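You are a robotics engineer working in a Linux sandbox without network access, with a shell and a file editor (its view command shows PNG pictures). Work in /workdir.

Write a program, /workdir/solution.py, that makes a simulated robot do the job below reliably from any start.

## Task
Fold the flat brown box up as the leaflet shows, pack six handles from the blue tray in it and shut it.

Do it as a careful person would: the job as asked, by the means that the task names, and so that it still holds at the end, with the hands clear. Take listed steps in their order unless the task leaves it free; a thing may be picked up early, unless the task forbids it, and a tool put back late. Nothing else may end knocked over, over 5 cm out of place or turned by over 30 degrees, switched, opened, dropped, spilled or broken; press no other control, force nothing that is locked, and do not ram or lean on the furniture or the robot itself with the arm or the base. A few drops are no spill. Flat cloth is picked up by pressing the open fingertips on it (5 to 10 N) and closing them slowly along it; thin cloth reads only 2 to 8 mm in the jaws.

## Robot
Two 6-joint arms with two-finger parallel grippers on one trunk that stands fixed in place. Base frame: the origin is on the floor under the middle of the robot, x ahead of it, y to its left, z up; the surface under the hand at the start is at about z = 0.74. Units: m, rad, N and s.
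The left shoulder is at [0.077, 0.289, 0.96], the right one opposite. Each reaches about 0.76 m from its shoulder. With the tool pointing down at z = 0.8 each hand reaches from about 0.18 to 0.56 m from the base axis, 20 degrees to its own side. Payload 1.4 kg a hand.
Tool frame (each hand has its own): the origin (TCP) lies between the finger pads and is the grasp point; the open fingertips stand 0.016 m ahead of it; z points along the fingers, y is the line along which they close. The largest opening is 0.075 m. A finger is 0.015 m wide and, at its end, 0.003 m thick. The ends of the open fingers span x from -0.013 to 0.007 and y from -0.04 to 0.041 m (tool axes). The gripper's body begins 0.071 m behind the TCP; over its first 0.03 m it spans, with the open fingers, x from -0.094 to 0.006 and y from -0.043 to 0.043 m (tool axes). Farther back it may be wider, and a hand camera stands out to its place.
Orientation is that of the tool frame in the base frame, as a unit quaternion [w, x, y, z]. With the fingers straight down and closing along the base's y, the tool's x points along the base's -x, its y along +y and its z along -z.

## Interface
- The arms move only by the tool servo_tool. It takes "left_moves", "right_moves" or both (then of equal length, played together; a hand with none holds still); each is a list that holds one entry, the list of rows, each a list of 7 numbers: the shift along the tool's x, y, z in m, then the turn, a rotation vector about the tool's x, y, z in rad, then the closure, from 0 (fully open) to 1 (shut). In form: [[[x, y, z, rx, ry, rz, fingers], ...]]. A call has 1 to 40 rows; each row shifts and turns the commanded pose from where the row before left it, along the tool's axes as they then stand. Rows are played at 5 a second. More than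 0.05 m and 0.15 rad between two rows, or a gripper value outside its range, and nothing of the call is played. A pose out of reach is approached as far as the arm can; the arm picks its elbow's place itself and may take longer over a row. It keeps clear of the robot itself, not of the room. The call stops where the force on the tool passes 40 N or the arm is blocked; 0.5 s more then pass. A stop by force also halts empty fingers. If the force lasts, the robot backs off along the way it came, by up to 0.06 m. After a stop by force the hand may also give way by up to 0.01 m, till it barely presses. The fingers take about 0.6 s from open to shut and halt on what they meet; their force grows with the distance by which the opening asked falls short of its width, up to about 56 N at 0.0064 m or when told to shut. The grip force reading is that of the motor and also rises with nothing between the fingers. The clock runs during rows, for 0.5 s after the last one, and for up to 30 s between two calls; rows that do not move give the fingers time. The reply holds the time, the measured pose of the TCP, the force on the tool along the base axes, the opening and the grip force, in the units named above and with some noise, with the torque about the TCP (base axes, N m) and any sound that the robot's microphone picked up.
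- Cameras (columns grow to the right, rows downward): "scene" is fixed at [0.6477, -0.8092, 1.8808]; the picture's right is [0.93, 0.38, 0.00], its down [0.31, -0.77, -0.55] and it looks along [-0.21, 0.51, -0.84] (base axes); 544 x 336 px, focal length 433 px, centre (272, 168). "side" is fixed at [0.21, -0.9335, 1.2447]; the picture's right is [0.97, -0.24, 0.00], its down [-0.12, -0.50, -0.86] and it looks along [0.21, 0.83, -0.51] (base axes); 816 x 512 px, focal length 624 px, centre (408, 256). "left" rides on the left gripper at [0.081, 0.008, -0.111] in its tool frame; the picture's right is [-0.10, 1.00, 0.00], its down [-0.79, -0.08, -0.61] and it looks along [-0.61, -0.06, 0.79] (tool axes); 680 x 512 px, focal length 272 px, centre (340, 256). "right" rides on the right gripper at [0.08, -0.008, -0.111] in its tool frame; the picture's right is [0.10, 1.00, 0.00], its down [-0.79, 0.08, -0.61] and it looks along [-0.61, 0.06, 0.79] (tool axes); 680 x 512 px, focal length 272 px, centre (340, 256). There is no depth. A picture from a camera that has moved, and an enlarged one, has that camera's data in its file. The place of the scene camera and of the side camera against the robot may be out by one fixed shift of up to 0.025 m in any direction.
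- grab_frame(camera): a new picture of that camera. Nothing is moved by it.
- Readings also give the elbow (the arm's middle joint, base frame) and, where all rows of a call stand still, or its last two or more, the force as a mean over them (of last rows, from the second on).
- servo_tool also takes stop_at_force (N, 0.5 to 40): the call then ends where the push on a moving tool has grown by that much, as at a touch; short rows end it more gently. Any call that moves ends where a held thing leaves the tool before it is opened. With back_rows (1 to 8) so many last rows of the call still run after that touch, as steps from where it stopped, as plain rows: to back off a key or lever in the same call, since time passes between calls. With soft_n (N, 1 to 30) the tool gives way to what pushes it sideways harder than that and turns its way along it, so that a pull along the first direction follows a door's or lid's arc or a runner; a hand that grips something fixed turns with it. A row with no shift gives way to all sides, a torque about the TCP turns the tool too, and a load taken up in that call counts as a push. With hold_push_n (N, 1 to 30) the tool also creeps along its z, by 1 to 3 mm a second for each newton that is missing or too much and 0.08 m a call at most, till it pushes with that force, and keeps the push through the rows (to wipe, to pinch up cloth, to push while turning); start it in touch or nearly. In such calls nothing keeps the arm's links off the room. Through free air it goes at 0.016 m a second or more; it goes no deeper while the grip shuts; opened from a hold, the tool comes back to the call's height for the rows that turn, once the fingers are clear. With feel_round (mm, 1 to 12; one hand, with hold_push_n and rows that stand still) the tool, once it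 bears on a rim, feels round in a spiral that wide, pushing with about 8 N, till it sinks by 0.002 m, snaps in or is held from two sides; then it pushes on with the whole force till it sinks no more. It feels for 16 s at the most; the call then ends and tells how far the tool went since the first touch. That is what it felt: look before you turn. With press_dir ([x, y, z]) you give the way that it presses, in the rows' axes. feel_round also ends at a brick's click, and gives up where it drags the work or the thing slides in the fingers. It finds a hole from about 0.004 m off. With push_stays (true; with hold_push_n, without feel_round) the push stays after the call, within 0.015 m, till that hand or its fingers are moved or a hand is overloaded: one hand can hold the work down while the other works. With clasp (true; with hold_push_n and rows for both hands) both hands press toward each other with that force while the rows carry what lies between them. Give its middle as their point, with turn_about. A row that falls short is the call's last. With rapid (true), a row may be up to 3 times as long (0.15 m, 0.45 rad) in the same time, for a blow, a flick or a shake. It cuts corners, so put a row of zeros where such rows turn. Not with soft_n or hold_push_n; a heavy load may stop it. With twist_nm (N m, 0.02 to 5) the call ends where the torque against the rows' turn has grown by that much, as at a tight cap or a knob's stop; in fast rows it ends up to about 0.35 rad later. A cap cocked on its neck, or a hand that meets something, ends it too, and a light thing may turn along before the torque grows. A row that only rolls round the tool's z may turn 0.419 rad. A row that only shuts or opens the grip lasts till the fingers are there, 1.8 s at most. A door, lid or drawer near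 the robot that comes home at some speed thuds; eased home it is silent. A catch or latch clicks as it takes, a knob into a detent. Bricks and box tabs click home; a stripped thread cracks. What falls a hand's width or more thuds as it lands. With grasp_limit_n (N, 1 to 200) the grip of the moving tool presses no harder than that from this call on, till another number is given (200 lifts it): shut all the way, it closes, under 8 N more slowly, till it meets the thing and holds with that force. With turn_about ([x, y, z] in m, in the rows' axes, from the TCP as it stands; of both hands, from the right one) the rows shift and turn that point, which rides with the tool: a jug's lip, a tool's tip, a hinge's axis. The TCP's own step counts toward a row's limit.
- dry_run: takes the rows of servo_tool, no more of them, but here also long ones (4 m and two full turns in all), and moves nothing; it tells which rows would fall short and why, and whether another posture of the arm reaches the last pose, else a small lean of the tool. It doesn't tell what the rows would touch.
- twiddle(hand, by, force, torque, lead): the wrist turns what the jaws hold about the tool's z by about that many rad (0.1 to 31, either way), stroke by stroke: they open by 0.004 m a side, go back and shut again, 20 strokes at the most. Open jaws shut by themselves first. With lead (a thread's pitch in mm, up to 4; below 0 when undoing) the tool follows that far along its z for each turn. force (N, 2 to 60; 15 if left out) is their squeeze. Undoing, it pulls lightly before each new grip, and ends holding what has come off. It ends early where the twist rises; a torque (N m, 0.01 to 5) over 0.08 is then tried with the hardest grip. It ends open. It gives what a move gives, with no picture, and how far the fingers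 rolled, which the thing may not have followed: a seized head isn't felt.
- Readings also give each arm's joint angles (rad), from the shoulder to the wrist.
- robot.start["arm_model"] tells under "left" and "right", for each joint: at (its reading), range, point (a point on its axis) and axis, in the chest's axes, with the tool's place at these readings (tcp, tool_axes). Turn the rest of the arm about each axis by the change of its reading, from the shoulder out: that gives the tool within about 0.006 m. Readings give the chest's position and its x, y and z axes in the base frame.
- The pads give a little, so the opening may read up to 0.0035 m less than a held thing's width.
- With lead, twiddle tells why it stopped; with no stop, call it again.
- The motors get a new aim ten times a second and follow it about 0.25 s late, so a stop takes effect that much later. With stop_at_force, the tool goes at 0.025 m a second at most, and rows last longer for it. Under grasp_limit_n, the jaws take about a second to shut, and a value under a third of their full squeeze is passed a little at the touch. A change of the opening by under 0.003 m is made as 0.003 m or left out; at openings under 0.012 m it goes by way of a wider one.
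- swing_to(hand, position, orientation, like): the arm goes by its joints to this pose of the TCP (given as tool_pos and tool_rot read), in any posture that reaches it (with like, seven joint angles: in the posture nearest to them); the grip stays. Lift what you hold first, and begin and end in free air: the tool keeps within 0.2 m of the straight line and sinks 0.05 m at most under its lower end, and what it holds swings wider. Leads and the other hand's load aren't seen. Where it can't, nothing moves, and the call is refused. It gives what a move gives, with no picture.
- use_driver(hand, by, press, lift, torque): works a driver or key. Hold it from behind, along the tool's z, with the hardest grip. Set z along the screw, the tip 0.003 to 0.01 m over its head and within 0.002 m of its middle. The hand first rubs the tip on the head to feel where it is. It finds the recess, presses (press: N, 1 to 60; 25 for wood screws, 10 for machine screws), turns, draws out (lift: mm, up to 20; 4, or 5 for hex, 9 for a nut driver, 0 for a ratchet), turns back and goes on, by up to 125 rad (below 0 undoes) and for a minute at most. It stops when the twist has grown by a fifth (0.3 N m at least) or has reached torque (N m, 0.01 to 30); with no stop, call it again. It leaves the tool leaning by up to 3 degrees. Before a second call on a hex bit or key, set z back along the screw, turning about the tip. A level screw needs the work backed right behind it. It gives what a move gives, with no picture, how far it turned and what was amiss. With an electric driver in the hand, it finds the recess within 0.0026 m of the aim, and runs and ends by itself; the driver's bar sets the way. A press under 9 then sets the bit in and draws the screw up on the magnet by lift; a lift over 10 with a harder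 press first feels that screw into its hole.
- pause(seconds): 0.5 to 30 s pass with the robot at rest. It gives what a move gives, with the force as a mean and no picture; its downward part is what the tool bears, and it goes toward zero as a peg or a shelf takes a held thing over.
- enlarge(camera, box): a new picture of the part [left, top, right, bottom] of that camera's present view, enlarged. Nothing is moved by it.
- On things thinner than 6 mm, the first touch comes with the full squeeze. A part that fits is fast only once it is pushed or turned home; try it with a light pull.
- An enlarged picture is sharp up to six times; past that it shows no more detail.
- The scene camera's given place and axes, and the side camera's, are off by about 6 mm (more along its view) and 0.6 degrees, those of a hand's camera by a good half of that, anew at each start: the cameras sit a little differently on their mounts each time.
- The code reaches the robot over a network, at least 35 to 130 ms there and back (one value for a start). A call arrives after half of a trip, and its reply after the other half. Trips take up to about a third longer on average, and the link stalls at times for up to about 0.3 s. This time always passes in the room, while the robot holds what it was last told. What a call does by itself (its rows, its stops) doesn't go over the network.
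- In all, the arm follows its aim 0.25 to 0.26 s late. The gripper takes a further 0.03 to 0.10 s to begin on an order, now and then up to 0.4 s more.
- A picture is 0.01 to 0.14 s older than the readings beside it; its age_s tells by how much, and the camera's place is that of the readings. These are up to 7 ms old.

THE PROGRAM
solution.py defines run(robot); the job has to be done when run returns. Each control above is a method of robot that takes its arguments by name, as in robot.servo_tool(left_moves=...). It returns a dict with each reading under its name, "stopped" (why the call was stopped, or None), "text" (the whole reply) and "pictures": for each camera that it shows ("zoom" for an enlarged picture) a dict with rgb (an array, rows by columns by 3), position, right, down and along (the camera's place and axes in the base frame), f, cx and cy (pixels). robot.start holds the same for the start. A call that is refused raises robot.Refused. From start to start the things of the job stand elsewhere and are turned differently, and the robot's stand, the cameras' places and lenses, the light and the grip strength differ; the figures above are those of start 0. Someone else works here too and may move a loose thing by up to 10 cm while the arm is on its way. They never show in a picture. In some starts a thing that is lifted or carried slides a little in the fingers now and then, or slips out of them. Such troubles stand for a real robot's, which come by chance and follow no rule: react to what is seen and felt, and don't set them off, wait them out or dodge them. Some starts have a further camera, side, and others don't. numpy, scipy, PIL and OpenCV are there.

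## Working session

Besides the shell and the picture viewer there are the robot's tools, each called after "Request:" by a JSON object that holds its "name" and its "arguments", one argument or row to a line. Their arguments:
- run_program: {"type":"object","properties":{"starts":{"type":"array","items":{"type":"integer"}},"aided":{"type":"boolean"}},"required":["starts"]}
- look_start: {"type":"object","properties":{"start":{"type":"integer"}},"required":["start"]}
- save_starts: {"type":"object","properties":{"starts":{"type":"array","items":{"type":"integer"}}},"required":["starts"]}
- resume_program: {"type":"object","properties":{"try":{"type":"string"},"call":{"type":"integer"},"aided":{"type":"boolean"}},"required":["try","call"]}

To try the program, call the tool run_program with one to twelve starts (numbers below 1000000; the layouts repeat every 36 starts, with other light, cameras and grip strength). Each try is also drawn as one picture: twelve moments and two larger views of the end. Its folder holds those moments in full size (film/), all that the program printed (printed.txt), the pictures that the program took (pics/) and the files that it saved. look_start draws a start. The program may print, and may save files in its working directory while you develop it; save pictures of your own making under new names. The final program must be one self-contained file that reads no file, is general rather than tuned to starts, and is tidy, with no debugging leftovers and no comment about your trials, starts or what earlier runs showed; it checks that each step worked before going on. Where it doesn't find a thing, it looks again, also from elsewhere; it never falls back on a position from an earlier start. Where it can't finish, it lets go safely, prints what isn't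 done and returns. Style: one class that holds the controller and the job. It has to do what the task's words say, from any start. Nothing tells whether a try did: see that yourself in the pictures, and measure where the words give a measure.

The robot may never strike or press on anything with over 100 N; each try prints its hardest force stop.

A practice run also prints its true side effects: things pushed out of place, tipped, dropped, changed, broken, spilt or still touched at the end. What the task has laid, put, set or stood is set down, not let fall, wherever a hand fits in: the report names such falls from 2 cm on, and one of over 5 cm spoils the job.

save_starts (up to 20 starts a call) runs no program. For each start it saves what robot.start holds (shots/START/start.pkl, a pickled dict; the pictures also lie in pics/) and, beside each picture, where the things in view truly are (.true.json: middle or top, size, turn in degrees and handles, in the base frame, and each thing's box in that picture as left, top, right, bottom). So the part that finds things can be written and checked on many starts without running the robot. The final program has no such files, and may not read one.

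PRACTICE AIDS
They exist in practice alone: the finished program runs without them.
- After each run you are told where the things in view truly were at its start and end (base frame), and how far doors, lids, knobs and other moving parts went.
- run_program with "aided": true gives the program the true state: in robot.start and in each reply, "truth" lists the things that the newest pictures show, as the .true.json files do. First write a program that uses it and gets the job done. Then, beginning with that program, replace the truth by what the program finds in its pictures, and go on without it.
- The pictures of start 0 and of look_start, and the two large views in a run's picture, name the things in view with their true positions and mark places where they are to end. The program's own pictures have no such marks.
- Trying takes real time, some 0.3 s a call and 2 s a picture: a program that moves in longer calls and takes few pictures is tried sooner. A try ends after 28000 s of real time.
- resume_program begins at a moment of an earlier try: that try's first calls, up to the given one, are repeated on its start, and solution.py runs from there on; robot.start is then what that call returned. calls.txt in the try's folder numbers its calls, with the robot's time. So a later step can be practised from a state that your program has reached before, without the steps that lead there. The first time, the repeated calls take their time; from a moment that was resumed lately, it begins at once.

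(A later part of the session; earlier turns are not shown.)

View /tmp/m.png

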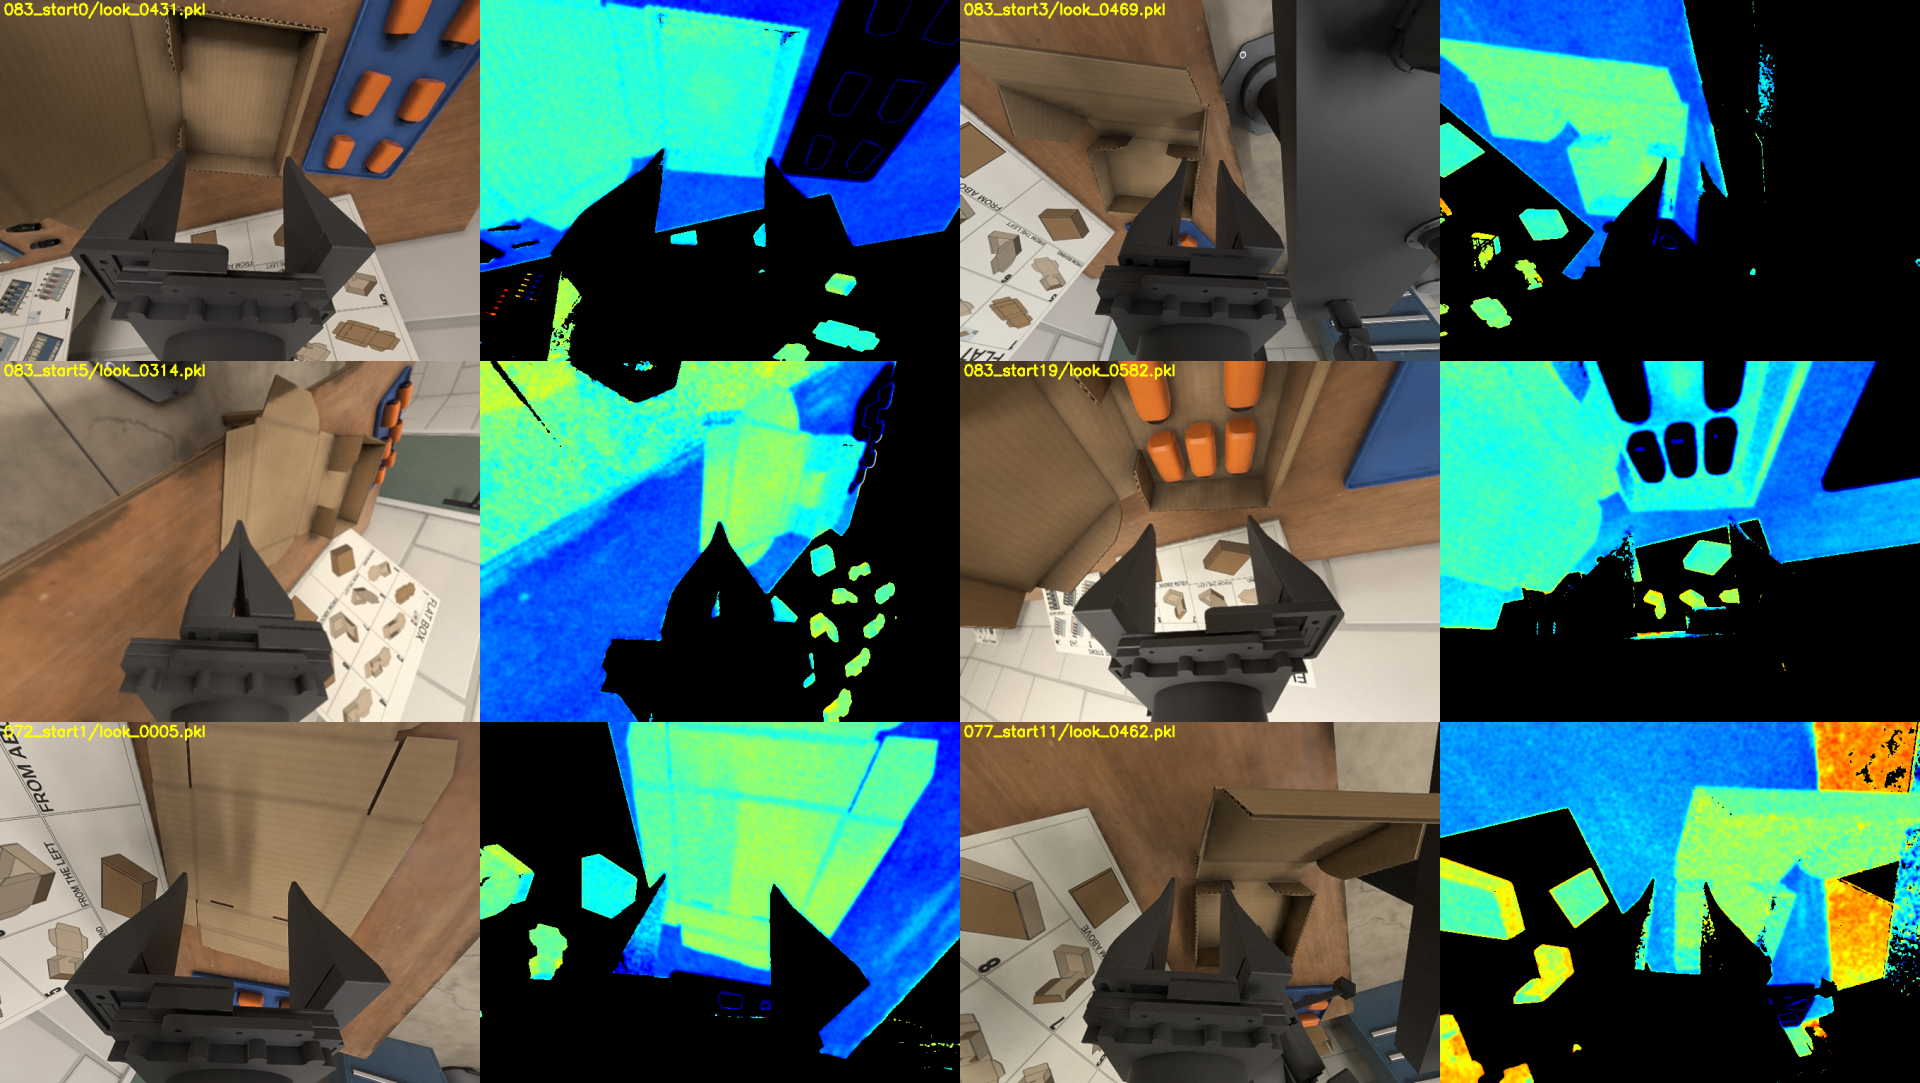

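```bash
cd /workdir; ls; wc -l src/*; cat src/b.sh; cat src/a_geo.py
```

```text
__pycache__
dev
pics
runs
shots
solution.py
src
start0
   207 src/a_geo.py
     2 src/b.sh
   285 src/b_vis.py
   376 src/c_ctl.py
   618 src/d_job.py
    10 src/e1.py
    59 src/e2.py
    59 src/e2_front.py
    23 src/e3.py
    32 src/e4.py
     5 src/e5.py
     4 src/e6.py
    20 src/e7.py
   104 src/x_dev.py
  1804 total
#!/bin/bash
cd /workdir/src; cat a_geo.py b_vis.py c_ctl.py d_job.py "$@" > ../solution.py; python3 -m py_compile ../solution.py
"""Folds a flat mailer box, packs the six handles from the blue tray into it and shuts it.

Lengths are in metres and hinge angles in degrees, except where a name or a docstring says millimetres.
The box frame has its origin on the table under the middle of the base, u toward the side wall that is
farther from the robot, v toward the front wall and z up.
"""
import collections
import itertools
import re

import cv2
import numpy as np
from scipy.ndimage import map_coordinates
from scipy.spatial.distance import cdist
from scipy.spatial.transform import Rotation

A, inv, norm, rad, deg = np.array, np.linalg.inv, np.linalg.norm, np.radians, np.degrees
TABLE = 0.74
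UP = A([0, 0, 1.0])


# ---------------------------------------------------------------- geometry

def mm(*values):
    return A(values, float) / 1000


def unit(vector):
    return A(vector, float) / norm(vector)


def rot(vector):
    return Rotation.from_rotvec(A(vector, float)).as_matrix()


def rotvec(R):
    return Rotation.from_matrix(R).as_rotvec()


def pose(point=(0, 0, 0), R=np.eye(3)):
    T = np.eye(4)
    T[:3, :3], T[:3, 3] = R, point
    return T


def move(T, points):
    return A(points) @ T[:3, :3].T + T[:3, 3]


def turn_about(point, vector):
    R = rot(vector)
    return pose(point - R @ point, R)


def axes(z, x):
    z = unit(z)
    x = unit(A(x, float) - np.dot(x, z) * z)
    return np.c_[x, np.cross(z, x), z]


def raised(T, millimetres):
    return pose(UP * millimetres / 1000) @ T


def difference(T, T0):
    """The shift and the turn that lead from T0 to T, in the axes that both are given in."""
    return np.r_[T[:3, 3] - T0[:3, 3], rotvec(T[:3, :3] @ T0[:3, :3].T)]


def nudged(T, change):
    return pose(T[:3, 3] + change[:3], rot(change[3:]) @ T[:3, :3])


def place_pose(place):
    return pose([place[0], place[1], TABLE], rot(UP * place[2]))


# ---------------------------------------------------------------- the arms

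HANDS = ('left', 'right')
SHOULDER = {'left': A([0.06, 0.3, 0.96]), 'right': A([0.06, -0.3, 0.96])}
UPPER_ARM, FOREARM, FOREARM_BEND = 0.264, 0.2523, 0.2405
WRIST_RANGE = A([1.536, 1.536, 2.059])
STIFFNESS = A([80, 80, 80, 10, 10, 10.0])
MOST_GIVE = (0.1, 0.26)  # a command that lies much farther from the tool (m, rad) counts as a blocked arm
TIP = pose([0, 0, 0.016])
PLATE_CORNER, POST = A([0.178, 0.46, 0.873]), A([0.057, 0.3, 0.972, 0.084])


def forward(hand, q):
    """The TCP's pose for the six joint angles."""
    out, across = A([np.cos(q[0]), np.sin(q[0]), 0]), A([-np.sin(q[0]), np.cos(q[0]), 0])
    way = lambda pitch: np.sin(pitch) * out + np.cos(pitch) * UP
    link = way(q[1] + q[2] + q[3])
    wrist = SHOULDER[hand] + 0.02 * out + UPPER_ARM * way(q[1]) + FOREARM * way(q[1] + q[2] - FOREARM_BEND) + 0.074 * link
    z = np.cos(q[4]) * link + np.sin(q[4]) * across
    x = rot(z * q[5]) @ np.cross(across, link)
    return pose(wrist + 0.1665 * z + 0.044 * x, np.c_[x, np.cross(z, x), z])


def joint_angles(hand, T):
    """The joint angles for one or many poses of the TCP, the room left to the limits and the slack in the arm."""
    x, z = T[..., :3, 0], T[..., :3, 2]
    wrist = T[..., :3, 3] - 0.1665 * z - 0.044 * x - SHOULDER[hand]
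    heading = np.arctan2(wrist[..., 1], wrist[..., 0])
    out = np.stack([np.cos(heading), np.sin(heading), 0 * heading], -1)
    dot = lambda a, b: np.sum(a * b, -1)
    pitch = np.arctan2(dot(z, out), z[..., 2]) % (2 * np.pi)
    ahead, above = dot(wrist, out) - 0.02 - 0.074 * np.sin(pitch), wrist[..., 2] - 0.074 * np.cos(pitch)
    span = np.hypot(ahead, above)
    bend = np.arccos(np.clip((span ** 2 - UPPER_ARM ** 2 - FOREARM ** 2) / (2 * UPPER_ARM * FOREARM), -1, 1))
    lift = np.arctan2(ahead, above) - np.arctan2(FOREARM * np.sin(bend), UPPER_ARM + FOREARM * np.cos(bend))
    level = np.cos(pitch)[..., None] * out - np.sin(pitch)[..., None] * UP
    q = np.stack([heading, lift, bend + FOREARM_BEND, pitch - lift - bend - FOREARM_BEND,
                  np.arcsin(np.clip(dot(z, np.cross(UP, out)), -1, 1)), np.arctan2(dot(np.cross(level, x), z), dot(level, x))], -1)
    slack = UPPER_ARM + FOREARM - span
    return q, np.minimum.reduce([(WRIST_RANGE - abs(q[..., 3:])).min(-1), 3.05 - q[..., 2], 8 * slack]), slack


def posture(hand, T):
    """The joint angles for a pose of the TCP, with the joints' places and the Jacobian there."""
    q, room, slack = joint_angles(hand, T)
    out, across = A([np.cos(q[0]), np.sin(q[0]), 0]), A([-np.sin(q[0]), np.cos(q[0]), 0])
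    way = lambda pitch: np.sin(pitch) * out + np.cos(pitch) * UP
    shoulder, link = SHOULDER[hand] + 0.02 * out, way(q[1:4].sum())
    wrist = move(T, [-0.044, 0, -0.1665])
    joints = A([SHOULDER[hand], shoulder, shoulder + UPPER_ARM * way(q[1]), wrist - 0.074 * link, wrist, wrist])
    shafts = A([UP, across, across, across, np.cross(link, across), T[:3, 2]])
    return dict(q=q, J=np.c_[np.cross(shafts, T[:3, 3] - joints), shafts].T, joints=joints, room=float(room), slack=slack)


def eased(hand, T):
    """The pose, leant about the TCP as far as the arm needs to reach it."""
    for _ in range(40):
        arm = posture(hand, T)
        beyond = arm['q'][3:] - np.clip(arm['q'][3:], 0.07 - WRIST_RANGE, WRIST_RANGE - 0.07)
        if arm['slack'] > 0.012 and not beyond.any():
            break
        T = turn_about(T[:3, 3], -rad(1.5) * arm['J'][3:] @ np.r_[0, arm['slack'] <= 0.012, 0, np.sign(beyond)]) @ T
    return T


# An arm's errors: the offsets of its six joint readings, and a shift of the whole arm.
JOINT_OFFSET = rad([0, -1.7, 2.3, 0, 0, 0])
JOINT_SPREAD = rad([0.5, 0.5, 0.5, 2.5, 2.5, 2.5])
SAG, SAG_LEVER = A([0, 0.09, -0.03, 0.09, 0.09, 0]), A([0, 0.33, 0.2, 0.03, 0, 0])
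FINGER_SET = pose(mm(-1.1, -0.3, 0.7))


def sag(T, J):
    """How far each joint bends under the hand's weight, beyond what is usual."""
    weight = np.r_[-UP, np.cross(UP, T[:3, :3] @ [-0.04, 0, -0.1])]
    return SAG * (J.T @ weight - SAG_LEVER)


def true_tool(hand, reading, errors):
    """Where the TCP is when it is read at this pose."""
    arm = posture(hand, reading)
    return pose(errors[6:]) @ forward(hand, arm['q'] + errors[:6] + sag(reading, arm['J'])) @ FINGER_SET


HAND_BALLS = A([
    (0, 0, 8, 7), (-4, 0, -8, 11), (-14, 0, -2, 6), (-22, 0, -14, 8), (-8, 0, -28, 17), (-32, 0, -32, 11),
    (-12, 0, -50, 25), (-45, 0, -50, 22),
    (-78, 0, -52, 17), (-12, 25, -75, 20), (-12, -25, -75, 20), (-45, 25, -75, 20), (-45, -25, -75, 20),
    (-78, 25, -78, 20), (-78, -25, -78, 20), (-44, 0, -110, 34), (-44, 0, -145, 34), (-44, 0, -178, 34),
    (20, 0, -118, 10), (50, 0, -115, 10), (80, 0, -111, 20)]) / 1000
ARM_MARGIN = np.repeat(mm(-3, 4, -5, 12), (15, 3, 3, 13))[:, None] * [0, 0, 0, 1]
BODY_MARGIN = np.repeat(mm(-5, 2, -15, -9, -18, -5), (7, 8, 3, 2, 1, 3))[:, None] * [0, 0, 0, 1]


def arm_balls(hand, T):
    """Balls (x, y, z, radius) that cover the hand and its arm."""
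    arm = posture(hand, T)
    _, shoulder, elbow, knuckle, wrist, _ = arm['joints']
    shaft, back = arm['J'][3:, 4], np.cross(unit(knuckle - elbow), arm['J'][3:, 3])
    balls = [[*(wrist + 0.05 * shaft), 0.035], [*(knuckle + 0.045 * shaft + 0.02 * unit(wrist - knuckle)), 0.03],
             [*knuckle, 0.04]]
    balls += [[*(elbow + (knuckle - elbow) * t + back * 0.058 * (1 - t)), 0.035] for t in np.linspace(0, 0.85, 6)]
    balls += [[*(shoulder + (elbow - shoulder) * t), 0.042] for t in np.linspace(0.4, 1, 4)]
    return np.vstack([np.c_[move(T, HAND_BALLS[:, :3]), HAND_BALLS[:, 3]], balls])


def clearance(balls, others):
    balls, others = balls.reshape(-1, 4), others.reshape(-1, 4)
    return float(((cdist(balls[:, :3], others[:, :3]) - others[:, 3]).min(1, initial=1) - balls[:, 3]).min())


def arm_clearance(balls, others):
    """How far two arms stay from where the robot would stop them."""
    return clearance(balls + ARM_MARGIN, others + ARM_MARGIN)


def body_clearance(balls):
    """How far an arm stays from the plate and the post that it stands on, and, but for its fingers, from the table."""
    hand = abs(balls[..., :24, :] + BODY_MARGIN)
    plate = norm(np.maximum(hand[..., :3] - PLATE_CORNER, 0), axis=-1) - hand[..., 3]
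    post = np.hypot(norm(hand[..., :2] - POST[:2], axis=-1), np.maximum(hand[..., 2] - POST[2], 0)) - POST[3] - hand[..., 3]
    return float(min(plate.min(), post.min(), (balls[..., 7:, 2] - balls[..., 7:, 3]).min() - TABLE))


def give(arm, force, lever):
    """How far the joints' commands lead while the hand pushes at a lever from the TCP, and the share that is allowed."""
    lead = arm['J'].T @ np.r_[force, np.cross(lever, force)] / STIFFNESS
    way = arm['J'] @ lead
    share = 1 / max(1, norm(way[:3]) / MOST_GIVE[0], norm(way[3:]) / MOST_GIVE[1])
    return lead * share, share
```

```bash
cd /workdir; cat src/b_vis.py
```

```text
# ---------------------------------------------------------------- the blank

CARD = 0.0028


def blank_panels():
    """The panels of the blank: parent, a point of the crease, the way out from it, outline (mm)."""
    both = lambda half: half + [(-u, v) for u, v in half[::-1]]
    table = {
        'base': (None, (0, 0), 0, both([(86.5, -76.5), (86.5, 76.5)])),
        'front': ('base', (0, 76.5), 90, both([(88, 76.5), (88, 124.7)])),
        'rim': ('front', (0, 124.7), 90, both([(83.3, 124.7), (83, 131.5)])),
        'inner': ('rim', (0, 131.5), 90, both([(83, 131.5), (80.3, 176.5)])),
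        'back': ('base', (0, -76.5), -90, both([(86.5, -124.7), (86.5, -76.5)])),
        'lid': ('back', (0, -124.7), -90, both([(82, -267), (82, -124.7)])),
        'flap': ('lid', (0, -267), -90, both([(64.7, -305), (77, -267)])),
    }
    for name, k in (('far', 1), ('near', -1)):
        flip = lambda points: [(k * u, v) for u, v in points][::k]
        table[name + ' side'] = ('base', (k * 86.5, 0), 90 - 90 * k,
                                 flip([(86.5, -73.1), (134.4, -73.1), (134.4, 73.1), (86.5, 73.1)]))
        table[name + ' front ear'] = (name + ' side', (k * 110, 73.1), 90,
                                      flip([(89.5, 73.1), (132, 73.1), (132, 113), (122, 132), (89.5, 132)]))
        table[name + ' back ear'] = (name + ' side', (k * 110, -73.1), -90,
                                     flip([(89.5, -127), (122, -127), (132, -107), (132, -73.1), (89.5, -73.1)]))
        table[name + ' wing'] = ('lid', (k * 82, -200), 90 - 90 * k,
                                 flip([(82, -258), (121.3, -243), (121.3, -173), (113, -156), (105, -143),
                                       (95, -133), (82, -127.5)]))
    panels = {}
    for name, (parent, point, way, outline) in table.items():
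        corners = np.c_[A(outline) / 1000, np.full(len(outline), CARD / 2)]
        panels[name] = dict(parent=parent, point=A([point[0] / 1000, point[1] / 1000, CARD / 2]), way=rad(way),
                            axis=np.cross(rot(UP * rad(way))[:, 0], UP), corners=corners,
                            chain=(panels[parent]['chain'] + [name]) if parent else [])
    return panels


PANELS = blank_panels()
NAMES = list(PANELS)
HINGES = NAMES[1:]


def edge_samples(step=0.005):
    """Points along every panel's outline and along the slots: place, direction, panel, kind."""
    rows = []
    for k, (name, panel) in enumerate(PANELS.items()):
        creases = [p for n, p in PANELS.items() if p['parent'] and name in (n, p['parent'])]
        lines = [(a, b, None) for a, b in zip(panel['corners'], np.roll(panel['corners'], -1, 0))]
        if name == 'base':
            lines += [(A([u, 0.0698, CARD]), A([u + 0.034, 0.0698, CARD]), SLOT) for u in (-0.064, 0.030)]
        for a, b, kind in lines:
            length = norm(b - a)
            folded = any(max(norm(np.cross(q - p['point'], p['axis'])) for q in (a, b)) < 0.001
                         for p in creases)
            count = int(length / step)
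            for t in (np.arange(count) + 0.5) / max(count, 1):
                point = a + (b - a) * t
                if name == 'inner' and point[1] > 0.176 and 0.03 < abs(point[0]) < 0.064:
                    point = point + [0, 0.0025, 0]
                rows.append([*point, *(b - a) / length, k, kind or (CREASE if folded else CUT)])
    rows = A(rows)
    return rows[:, :3], rows[:, 3:6], rows[:, 6].astype(int), rows[:, 7].astype(int)


CREASE, CUT, SLOT = range(3)
EDGE_POINT, EDGE_WAY, EDGE_PANEL, EDGE_KIND = edge_samples()


def face_samples(name, step=0.014):
    """Points spread over a panel's face."""
    corners = PANELS[name]['corners'][:, :2]
    grid = itertools.product(*[np.arange(low + step / 2, high, step) for low, high in zip(corners.min(0), corners.max(0))])
    return A([(u, v, CARD / 2) for u, v in grid if cv2.pointPolygonTest(np.float32(corners), (u, v), False) > 0]).reshape(-1, 3)


PANEL_POINTS = {name: np.vstack([EDGE_POINT[EDGE_PANEL == k], face_samples(name)]) for k, name in enumerate(NAMES)}


def carried_by(hinge):
    return [k for k, name in enumerate(NAMES) if hinge in PANELS[name]['chain']]


def panel_poses(B, angles):
    """For each panel, the map from the flat blank to where it is now."""
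    poses = {'base': B}
    for name in HINGES:
        panel = PANELS[name]
        poses[name] = poses[panel['parent']] @ turn_about(panel['point'], panel['axis'] * rad(angles[name]))
    return poses


def behind(lengths, angles, short, roll):
    """Where a leaning fingertip backs a row of panels, this far short of their end (mm, in the first crease's frame)."""
    way = lambda angle: A([np.cos(rad(angle)), np.sin(rad(angle))])
    totals = np.cumsum(angles)
    end = [0, 1.4] + way(totals) @ lengths
    return end - short * way(max(totals[-1], 100 + roll)) + 1.4 * way(totals[-1] - 90)


def card_hits(poses, eye, points):
    """For each panel, how far along the ray from eye to each point it is met (1 is at the point)."""
    hits = np.full((len(NAMES), len(points)), np.inf)
    for k, name in enumerate(NAMES):
        back = inv(poses[name])
        origin = move(back, eye)
        rays = move(back, points) - origin
        t = (CARD / 2 - origin[2]) / np.where(abs(rays[:, 2]) < 1e-9, 1e-9, rays[:, 2])
        flat = origin[:2] + rays[:, :2] * t[:, None]
        corners = PANELS[name]['corners'][:, :2]
        sides = np.roll(corners, -1, 0) - corners
        inward = np.c_[-sides[:, 1], sides[:, 0]]
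        inside = (flat @ inward.T >= np.sum(corners * inward, 1)).all(1) & (t > 0)
        hits[k, inside] = t[inside]
    return hits


def prepare(picture):
    """Adds the colour planes that the searches use."""
    rgb = cv2.GaussianBlur(picture['rgb'].astype(np.float32), (0, 0), 0.8)
    red, green, blue = rgb[..., 0], rgb[..., 1], rgb[..., 2]
    orange = (red - blue > 0.64 * red + 2) & (green < 0.63 * red)
    brown = (red - blue > 0.2 * red + 3) & (green > blue) & ~orange
    return dict(picture, hue=(green - (red + blue) / 2) / np.maximum(red - blue, 8), light=np.log(rgb.mean(2) + 6),
                brown=brown, orange=orange, blue=blue - red > 0.3 * blue + 5, warmth=(red - blue) / (red + 1),
                other=cv2.dilate((~brown).astype(np.uint8), np.ones((5, 5), np.uint8)))


def pixels(view, C, points):
    local = (A(points) - C[:3, 3]) @ C[:3, :3]
    return local[..., :2] / np.maximum(local[..., 2:], 1e-3) * view['f'] + [view['cx'], view['cy']]


def sample(plane, uv, order=1, outside=None):
    extra = dict(mode='nearest') if outside is None else dict(mode='constant', cval=outside)
    return map_coordinates(plane, [uv[..., 1] - 0.5, uv[..., 0] - 0.5], order=order, **extra)


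def visible_edges(view, C, B, angles, only=None):
    """The card's edges that this camera should see: outlines against the table, and cut edges before card."""
    poses = panel_poses(B, angles)
    index = np.arange(len(EDGE_KIND)) if only is None else np.flatnonzero(np.isin(EDGE_PANEL, only))
    T = A([poses[name] for name in NAMES])[EDGE_PANEL[index]]
    point = np.einsum('nij,nj->ni', T[:, :3, :3], EDGE_POINT[index]) + T[:, :3, 3]
    way, normal = np.einsum('nij,nj->ni', T[:, :3, :3], EDGE_WAY[index]), T[:, :3, 2]
    eye = C[:3, 3]
    ray = point - eye
    across = np.cross(way, ray)
    across /= norm(across, axis=1, keepdims=True)
    across *= np.sign(np.sum(across * np.cross(way, normal), 1) + 1e-12)[:, None]
    rim = point + normal * (CARD / 2 * np.sign(np.sum(normal * across, 1)))[:, None]
    distance = norm(ray, axis=1)
    hidden = card_hits(poses, eye, point)
    hidden[EDGE_PANEL[index], np.arange(len(index))] = np.inf
    seen = (hidden.min(0) > 1 - 0.004 / distance) & (ray @ C[:3, 2] > 0.04)
    beyond = np.minimum(*[card_hits(poses, eye, rim + across * gap).min(0) for gap in (0.0012, 0.004)])
    kind = EDGE_KIND[index]
    outline = np.isinf(beyond) & (kind != SLOT)
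    before_card = (kind == SLOT) | ((kind == CUT) & np.isfinite(beyond) & ((beyond - 1) * distance > 0.008))
    point = np.where(outline[:, None], rim, point)
    uv = pixels(view, C, point)
    along = pixels(view, C, point + way * 1e-4) - uv
    scale = norm(along, axis=1) / 1e-4
    along /= scale[:, None] * 1e-4 + 1e-12
    out = np.c_[-along[:, 1], along[:, 0]]
    out *= np.sign(np.sum(out * (pixels(view, C, point + across * 1e-4) - uv), 1))[:, None]
    keep = seen & (outline | before_card) & (sample(view['other'], uv, 0, 1) == 0)
    found = dict(point=point, uv=uv, along=along, out=out, outline=outline, panel=EDGE_PANEL[index],
                 worth=np.clip(scale * 0.005 / 5, 0, 1))
    return {key: value[keep] for key, value in found.items()}, poses


def edge_response(view, edges, reach):
    """How much like the expected edge the picture looks across each one; 1 is a clear edge."""
    offsets = np.arange(-reach - 4, reach + 4.01, 0.5)
    line = edges['uv'][:, None] + offsets[None, :, None] * edges['out'][:, None]
    band = line[None] + A([-2.0, 0, 2.0])[:, None, None, None] * edges['along'][None, :, None]
    hue, light = sample(view['hue'], band).mean(0), sample(view['light'], band).mean(0)
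    run = lambda plane, kernel: cv2.filter2D(plane, -1, A([kernel], np.float32), borderType=cv2.BORDER_REPLICATE)
    step = run(hue, np.r_[np.ones(4), 0, -np.ones(4)] / 4) / 0.05
    dark = np.minimum(run(light, np.r_[np.ones(4) / 4, np.zeros(2), -np.ones(5) / 5, np.zeros(6)]),
                      run(light, np.r_[np.zeros(6), -np.ones(5) / 5, np.zeros(2), np.ones(4) / 4])) / 0.10
    shade = abs(run(light, np.r_[np.ones(4), 0, -np.ones(4)] / 4)) / 0.25
    response = np.where(edges['outline'][:, None], step, np.maximum(dark, np.minimum(shade, 0.9)))
    response[sample(view['other'], line, 0, 1) > 0] = 0
    return offsets[8:-8], response[:, 8:-8]


def edge_score(view, C, B, angles, only=None, reach=2):
    """Evidence for a state of the box: edges found where it puts them count for it, missing ones against."""
    edges, _ = visible_edges(view, C, B, angles, only)
    if not len(edges['uv']):
        return 0.0
    offsets, response = edge_response(view, edges, reach)
    best = (np.clip(response, 0, 1) * (1 - 0.3 * (offsets / reach) ** 2)).max(1)
    return float(np.sum((best - 0.45) * edges['worth']))


def fit_box(view, camera, state, cover, angles, free, reaches):
    """Fits the state and the free hinges (name: spread in degrees) to one picture.

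    The state ends with the box's place; camera gives the camera's pose for a state.
    """
    count = len(state)
    prior = np.r_[state, rad([angles[name] for name in free])]
    known = np.diag(np.r_[np.zeros(count), rad(list(free.values())) ** -2.0])
    known[:count, :count] = inv(cover)
    x, angles = prior.copy(), dict(angles)
    swings = [difference(camera(state + step), camera(state)) / 1e-5 for step in np.eye(count)[:-3] * 1e-5]
    for reach in reaches:
        C, B = camera(x[:count]), place_pose(x[count - 3:count])
        edges, poses = visible_edges(view, C, B, angles)
        if len(edges['uv']) < 10:
            return None
        miss, strength = edge_misses(view, edges, reach)
        P = edges['point']
        pull = np.stack([np.sum((pixels(view, C, P + e) - edges['uv']) * edges['out'], 1) / 1e-5
                         for e in np.eye(3) * 1e-5], 1)
        motions = [-swing[:3] - np.cross(swing[3:], P - C[:3, 3]) for swing in swings]
        motions += [A([1.0, 0, 0]), A([0, 1.0, 0]), np.cross(UP, P - B[:3, 3])]
        for name in free:
            T, moved = poses[name], np.isin(edges['panel'], carried_by(name))
            motions.append(np.cross(T[:3, :3] @ PANELS[name]['axis'], P - move(T, PANELS[name]['point'])) * moved[:, None])
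        J = np.stack([np.sum(pull * motion, 1) for motion in motions], 1)
        trust = (strength > 0.5) * edges['worth'] * np.where(edges['outline'], 1, 0.3) / max(1.5, reach / 2) ** 2
        change = np.zeros(len(x))
        for _ in range(5):
            weight = trust / (1 + ((miss - J @ change) / max(0.8, reach / 4)) ** 2)
            information = J.T @ (J * weight[:, None]) + known
            change = np.linalg.solve(information, J.T @ (weight * miss) + known @ (prior - x))
        x += change
        angles.update(zip(free, deg(x[count:])))
    good, cover = (strength > 0.5) & (abs(miss - J @ change) < 1.5), inv(information)
    return dict(state=x[:count], cover=cover[:count, :count], angles=angles, edges=edges, ok=good,
                doubts=dict(zip(free, deg(np.sqrt(np.diag(cover)[count:])))),
                good=float(np.sum(good * edges['worth'])), share=float(np.average(good, weights=edges['worth'])))


def edge_misses(view, edges, reach):
    """How far across itself each edge lies from the likeliest edge in the picture, and how clear that one is."""
    offsets, response = edge_response(view, edges, reach)
    rows, last = np.arange(len(response)), len(offsets) - 2
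    j = np.clip((np.minimum(response, 1.0) + 0.1 * response - 0.2 * abs(offsets) / reach).argmax(1), 1, last)
    for _ in range(3):
        j = np.clip(j + (response[rows, j + 1] > response[rows, j]) - (response[rows, j - 1] > response[rows, j]), 1, last)
    a, b, c = response[rows, j - 1], response[rows, j], response[rows, j + 1]
    return offsets[j] + np.clip(0.25 * (a - c) / np.minimum(a - 2 * b + c, -1e-6), -0.5, 0.5), b


FINGER = A([[6.3, 23.3, -60], [6.3, 23.4, -50], [6.3, 15.6, -31], [6.3, 7.5, -12], [6.3, 2.6, 15.3], [6.3, 0, 15.3],
            [-5.7, 0, 15.3], [-23.4, 0, -8], [-42.9, 0, -38]]) / 1000


def fit_mount(view, mount, gap):
    """Corrects the camera's place on the hand by the outline of the open fingers."""
    points, ways = [], []
    for k in (1, -1):
        corners = (FINGER + [0, gap / 2, 0]) * [1, k, 1]
        for a, b, count in zip(corners, corners[1:], (1, 5, 5, 8, 2, 4, 6, 6)):
            points += [a + (b - a) * t for t in (np.arange(count) + 0.5) / count]
            ways += [unit(b - a) * k] * count
    points, ways = A(points), A(ways)
    light = cv2.GaussianBlur(view['rgb'].max(2).astype(np.float32), (0, 0), 0.6)
    shifted = lambda x: pose(mount[:3, 3] + x[:3], mount[:3, :3] @ rot(x[3:]))
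    spread, x = np.r_[[0.003] * 3, [0.0045] * 3], np.zeros(6)
    for reach in (20, 14, 10, 6, 4, 3, 3):
        uv = pixels(view, shifted(x), points)
        along = pixels(view, shifted(x), points + ways * 1e-4) - uv
        out = np.c_[-along[:, 1], along[:, 0]] / norm(along, axis=1, keepdims=True)
        offsets = np.arange(-reach, reach + 0.01, 0.25)
        across = lambda shift: sample(light, uv[:, None] + (offsets + shift)[None, :, None] * out[:, None])
        response = across(1) - across(-1)
        miss, clear = offsets[response.argmax(1)], response.max(1) > 12
        J = np.stack([np.sum((pixels(view, shifted(x + e), points) - uv) * out, 1) / 1e-5 for e in np.eye(6) * 1e-5], 1)
        change = np.zeros(6)
        for _ in range(5):
            weight = clear / 0.36 / (1 + ((miss - J @ change) / max(0.4, reach / 6)) ** 2)
            change = np.linalg.solve(J.T @ (J * weight[:, None]) + np.diag(spread ** -2.0), J.T @ (weight * miss) - x / spread ** 2)
        x += change
    return shifted(x), int(np.sum(clear & (abs(miss - J @ change) < 1)))


def camera_pose(picture):
    return pose(picture['position'], np.c_[picture['right'], picture['down'], picture['along']])
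```

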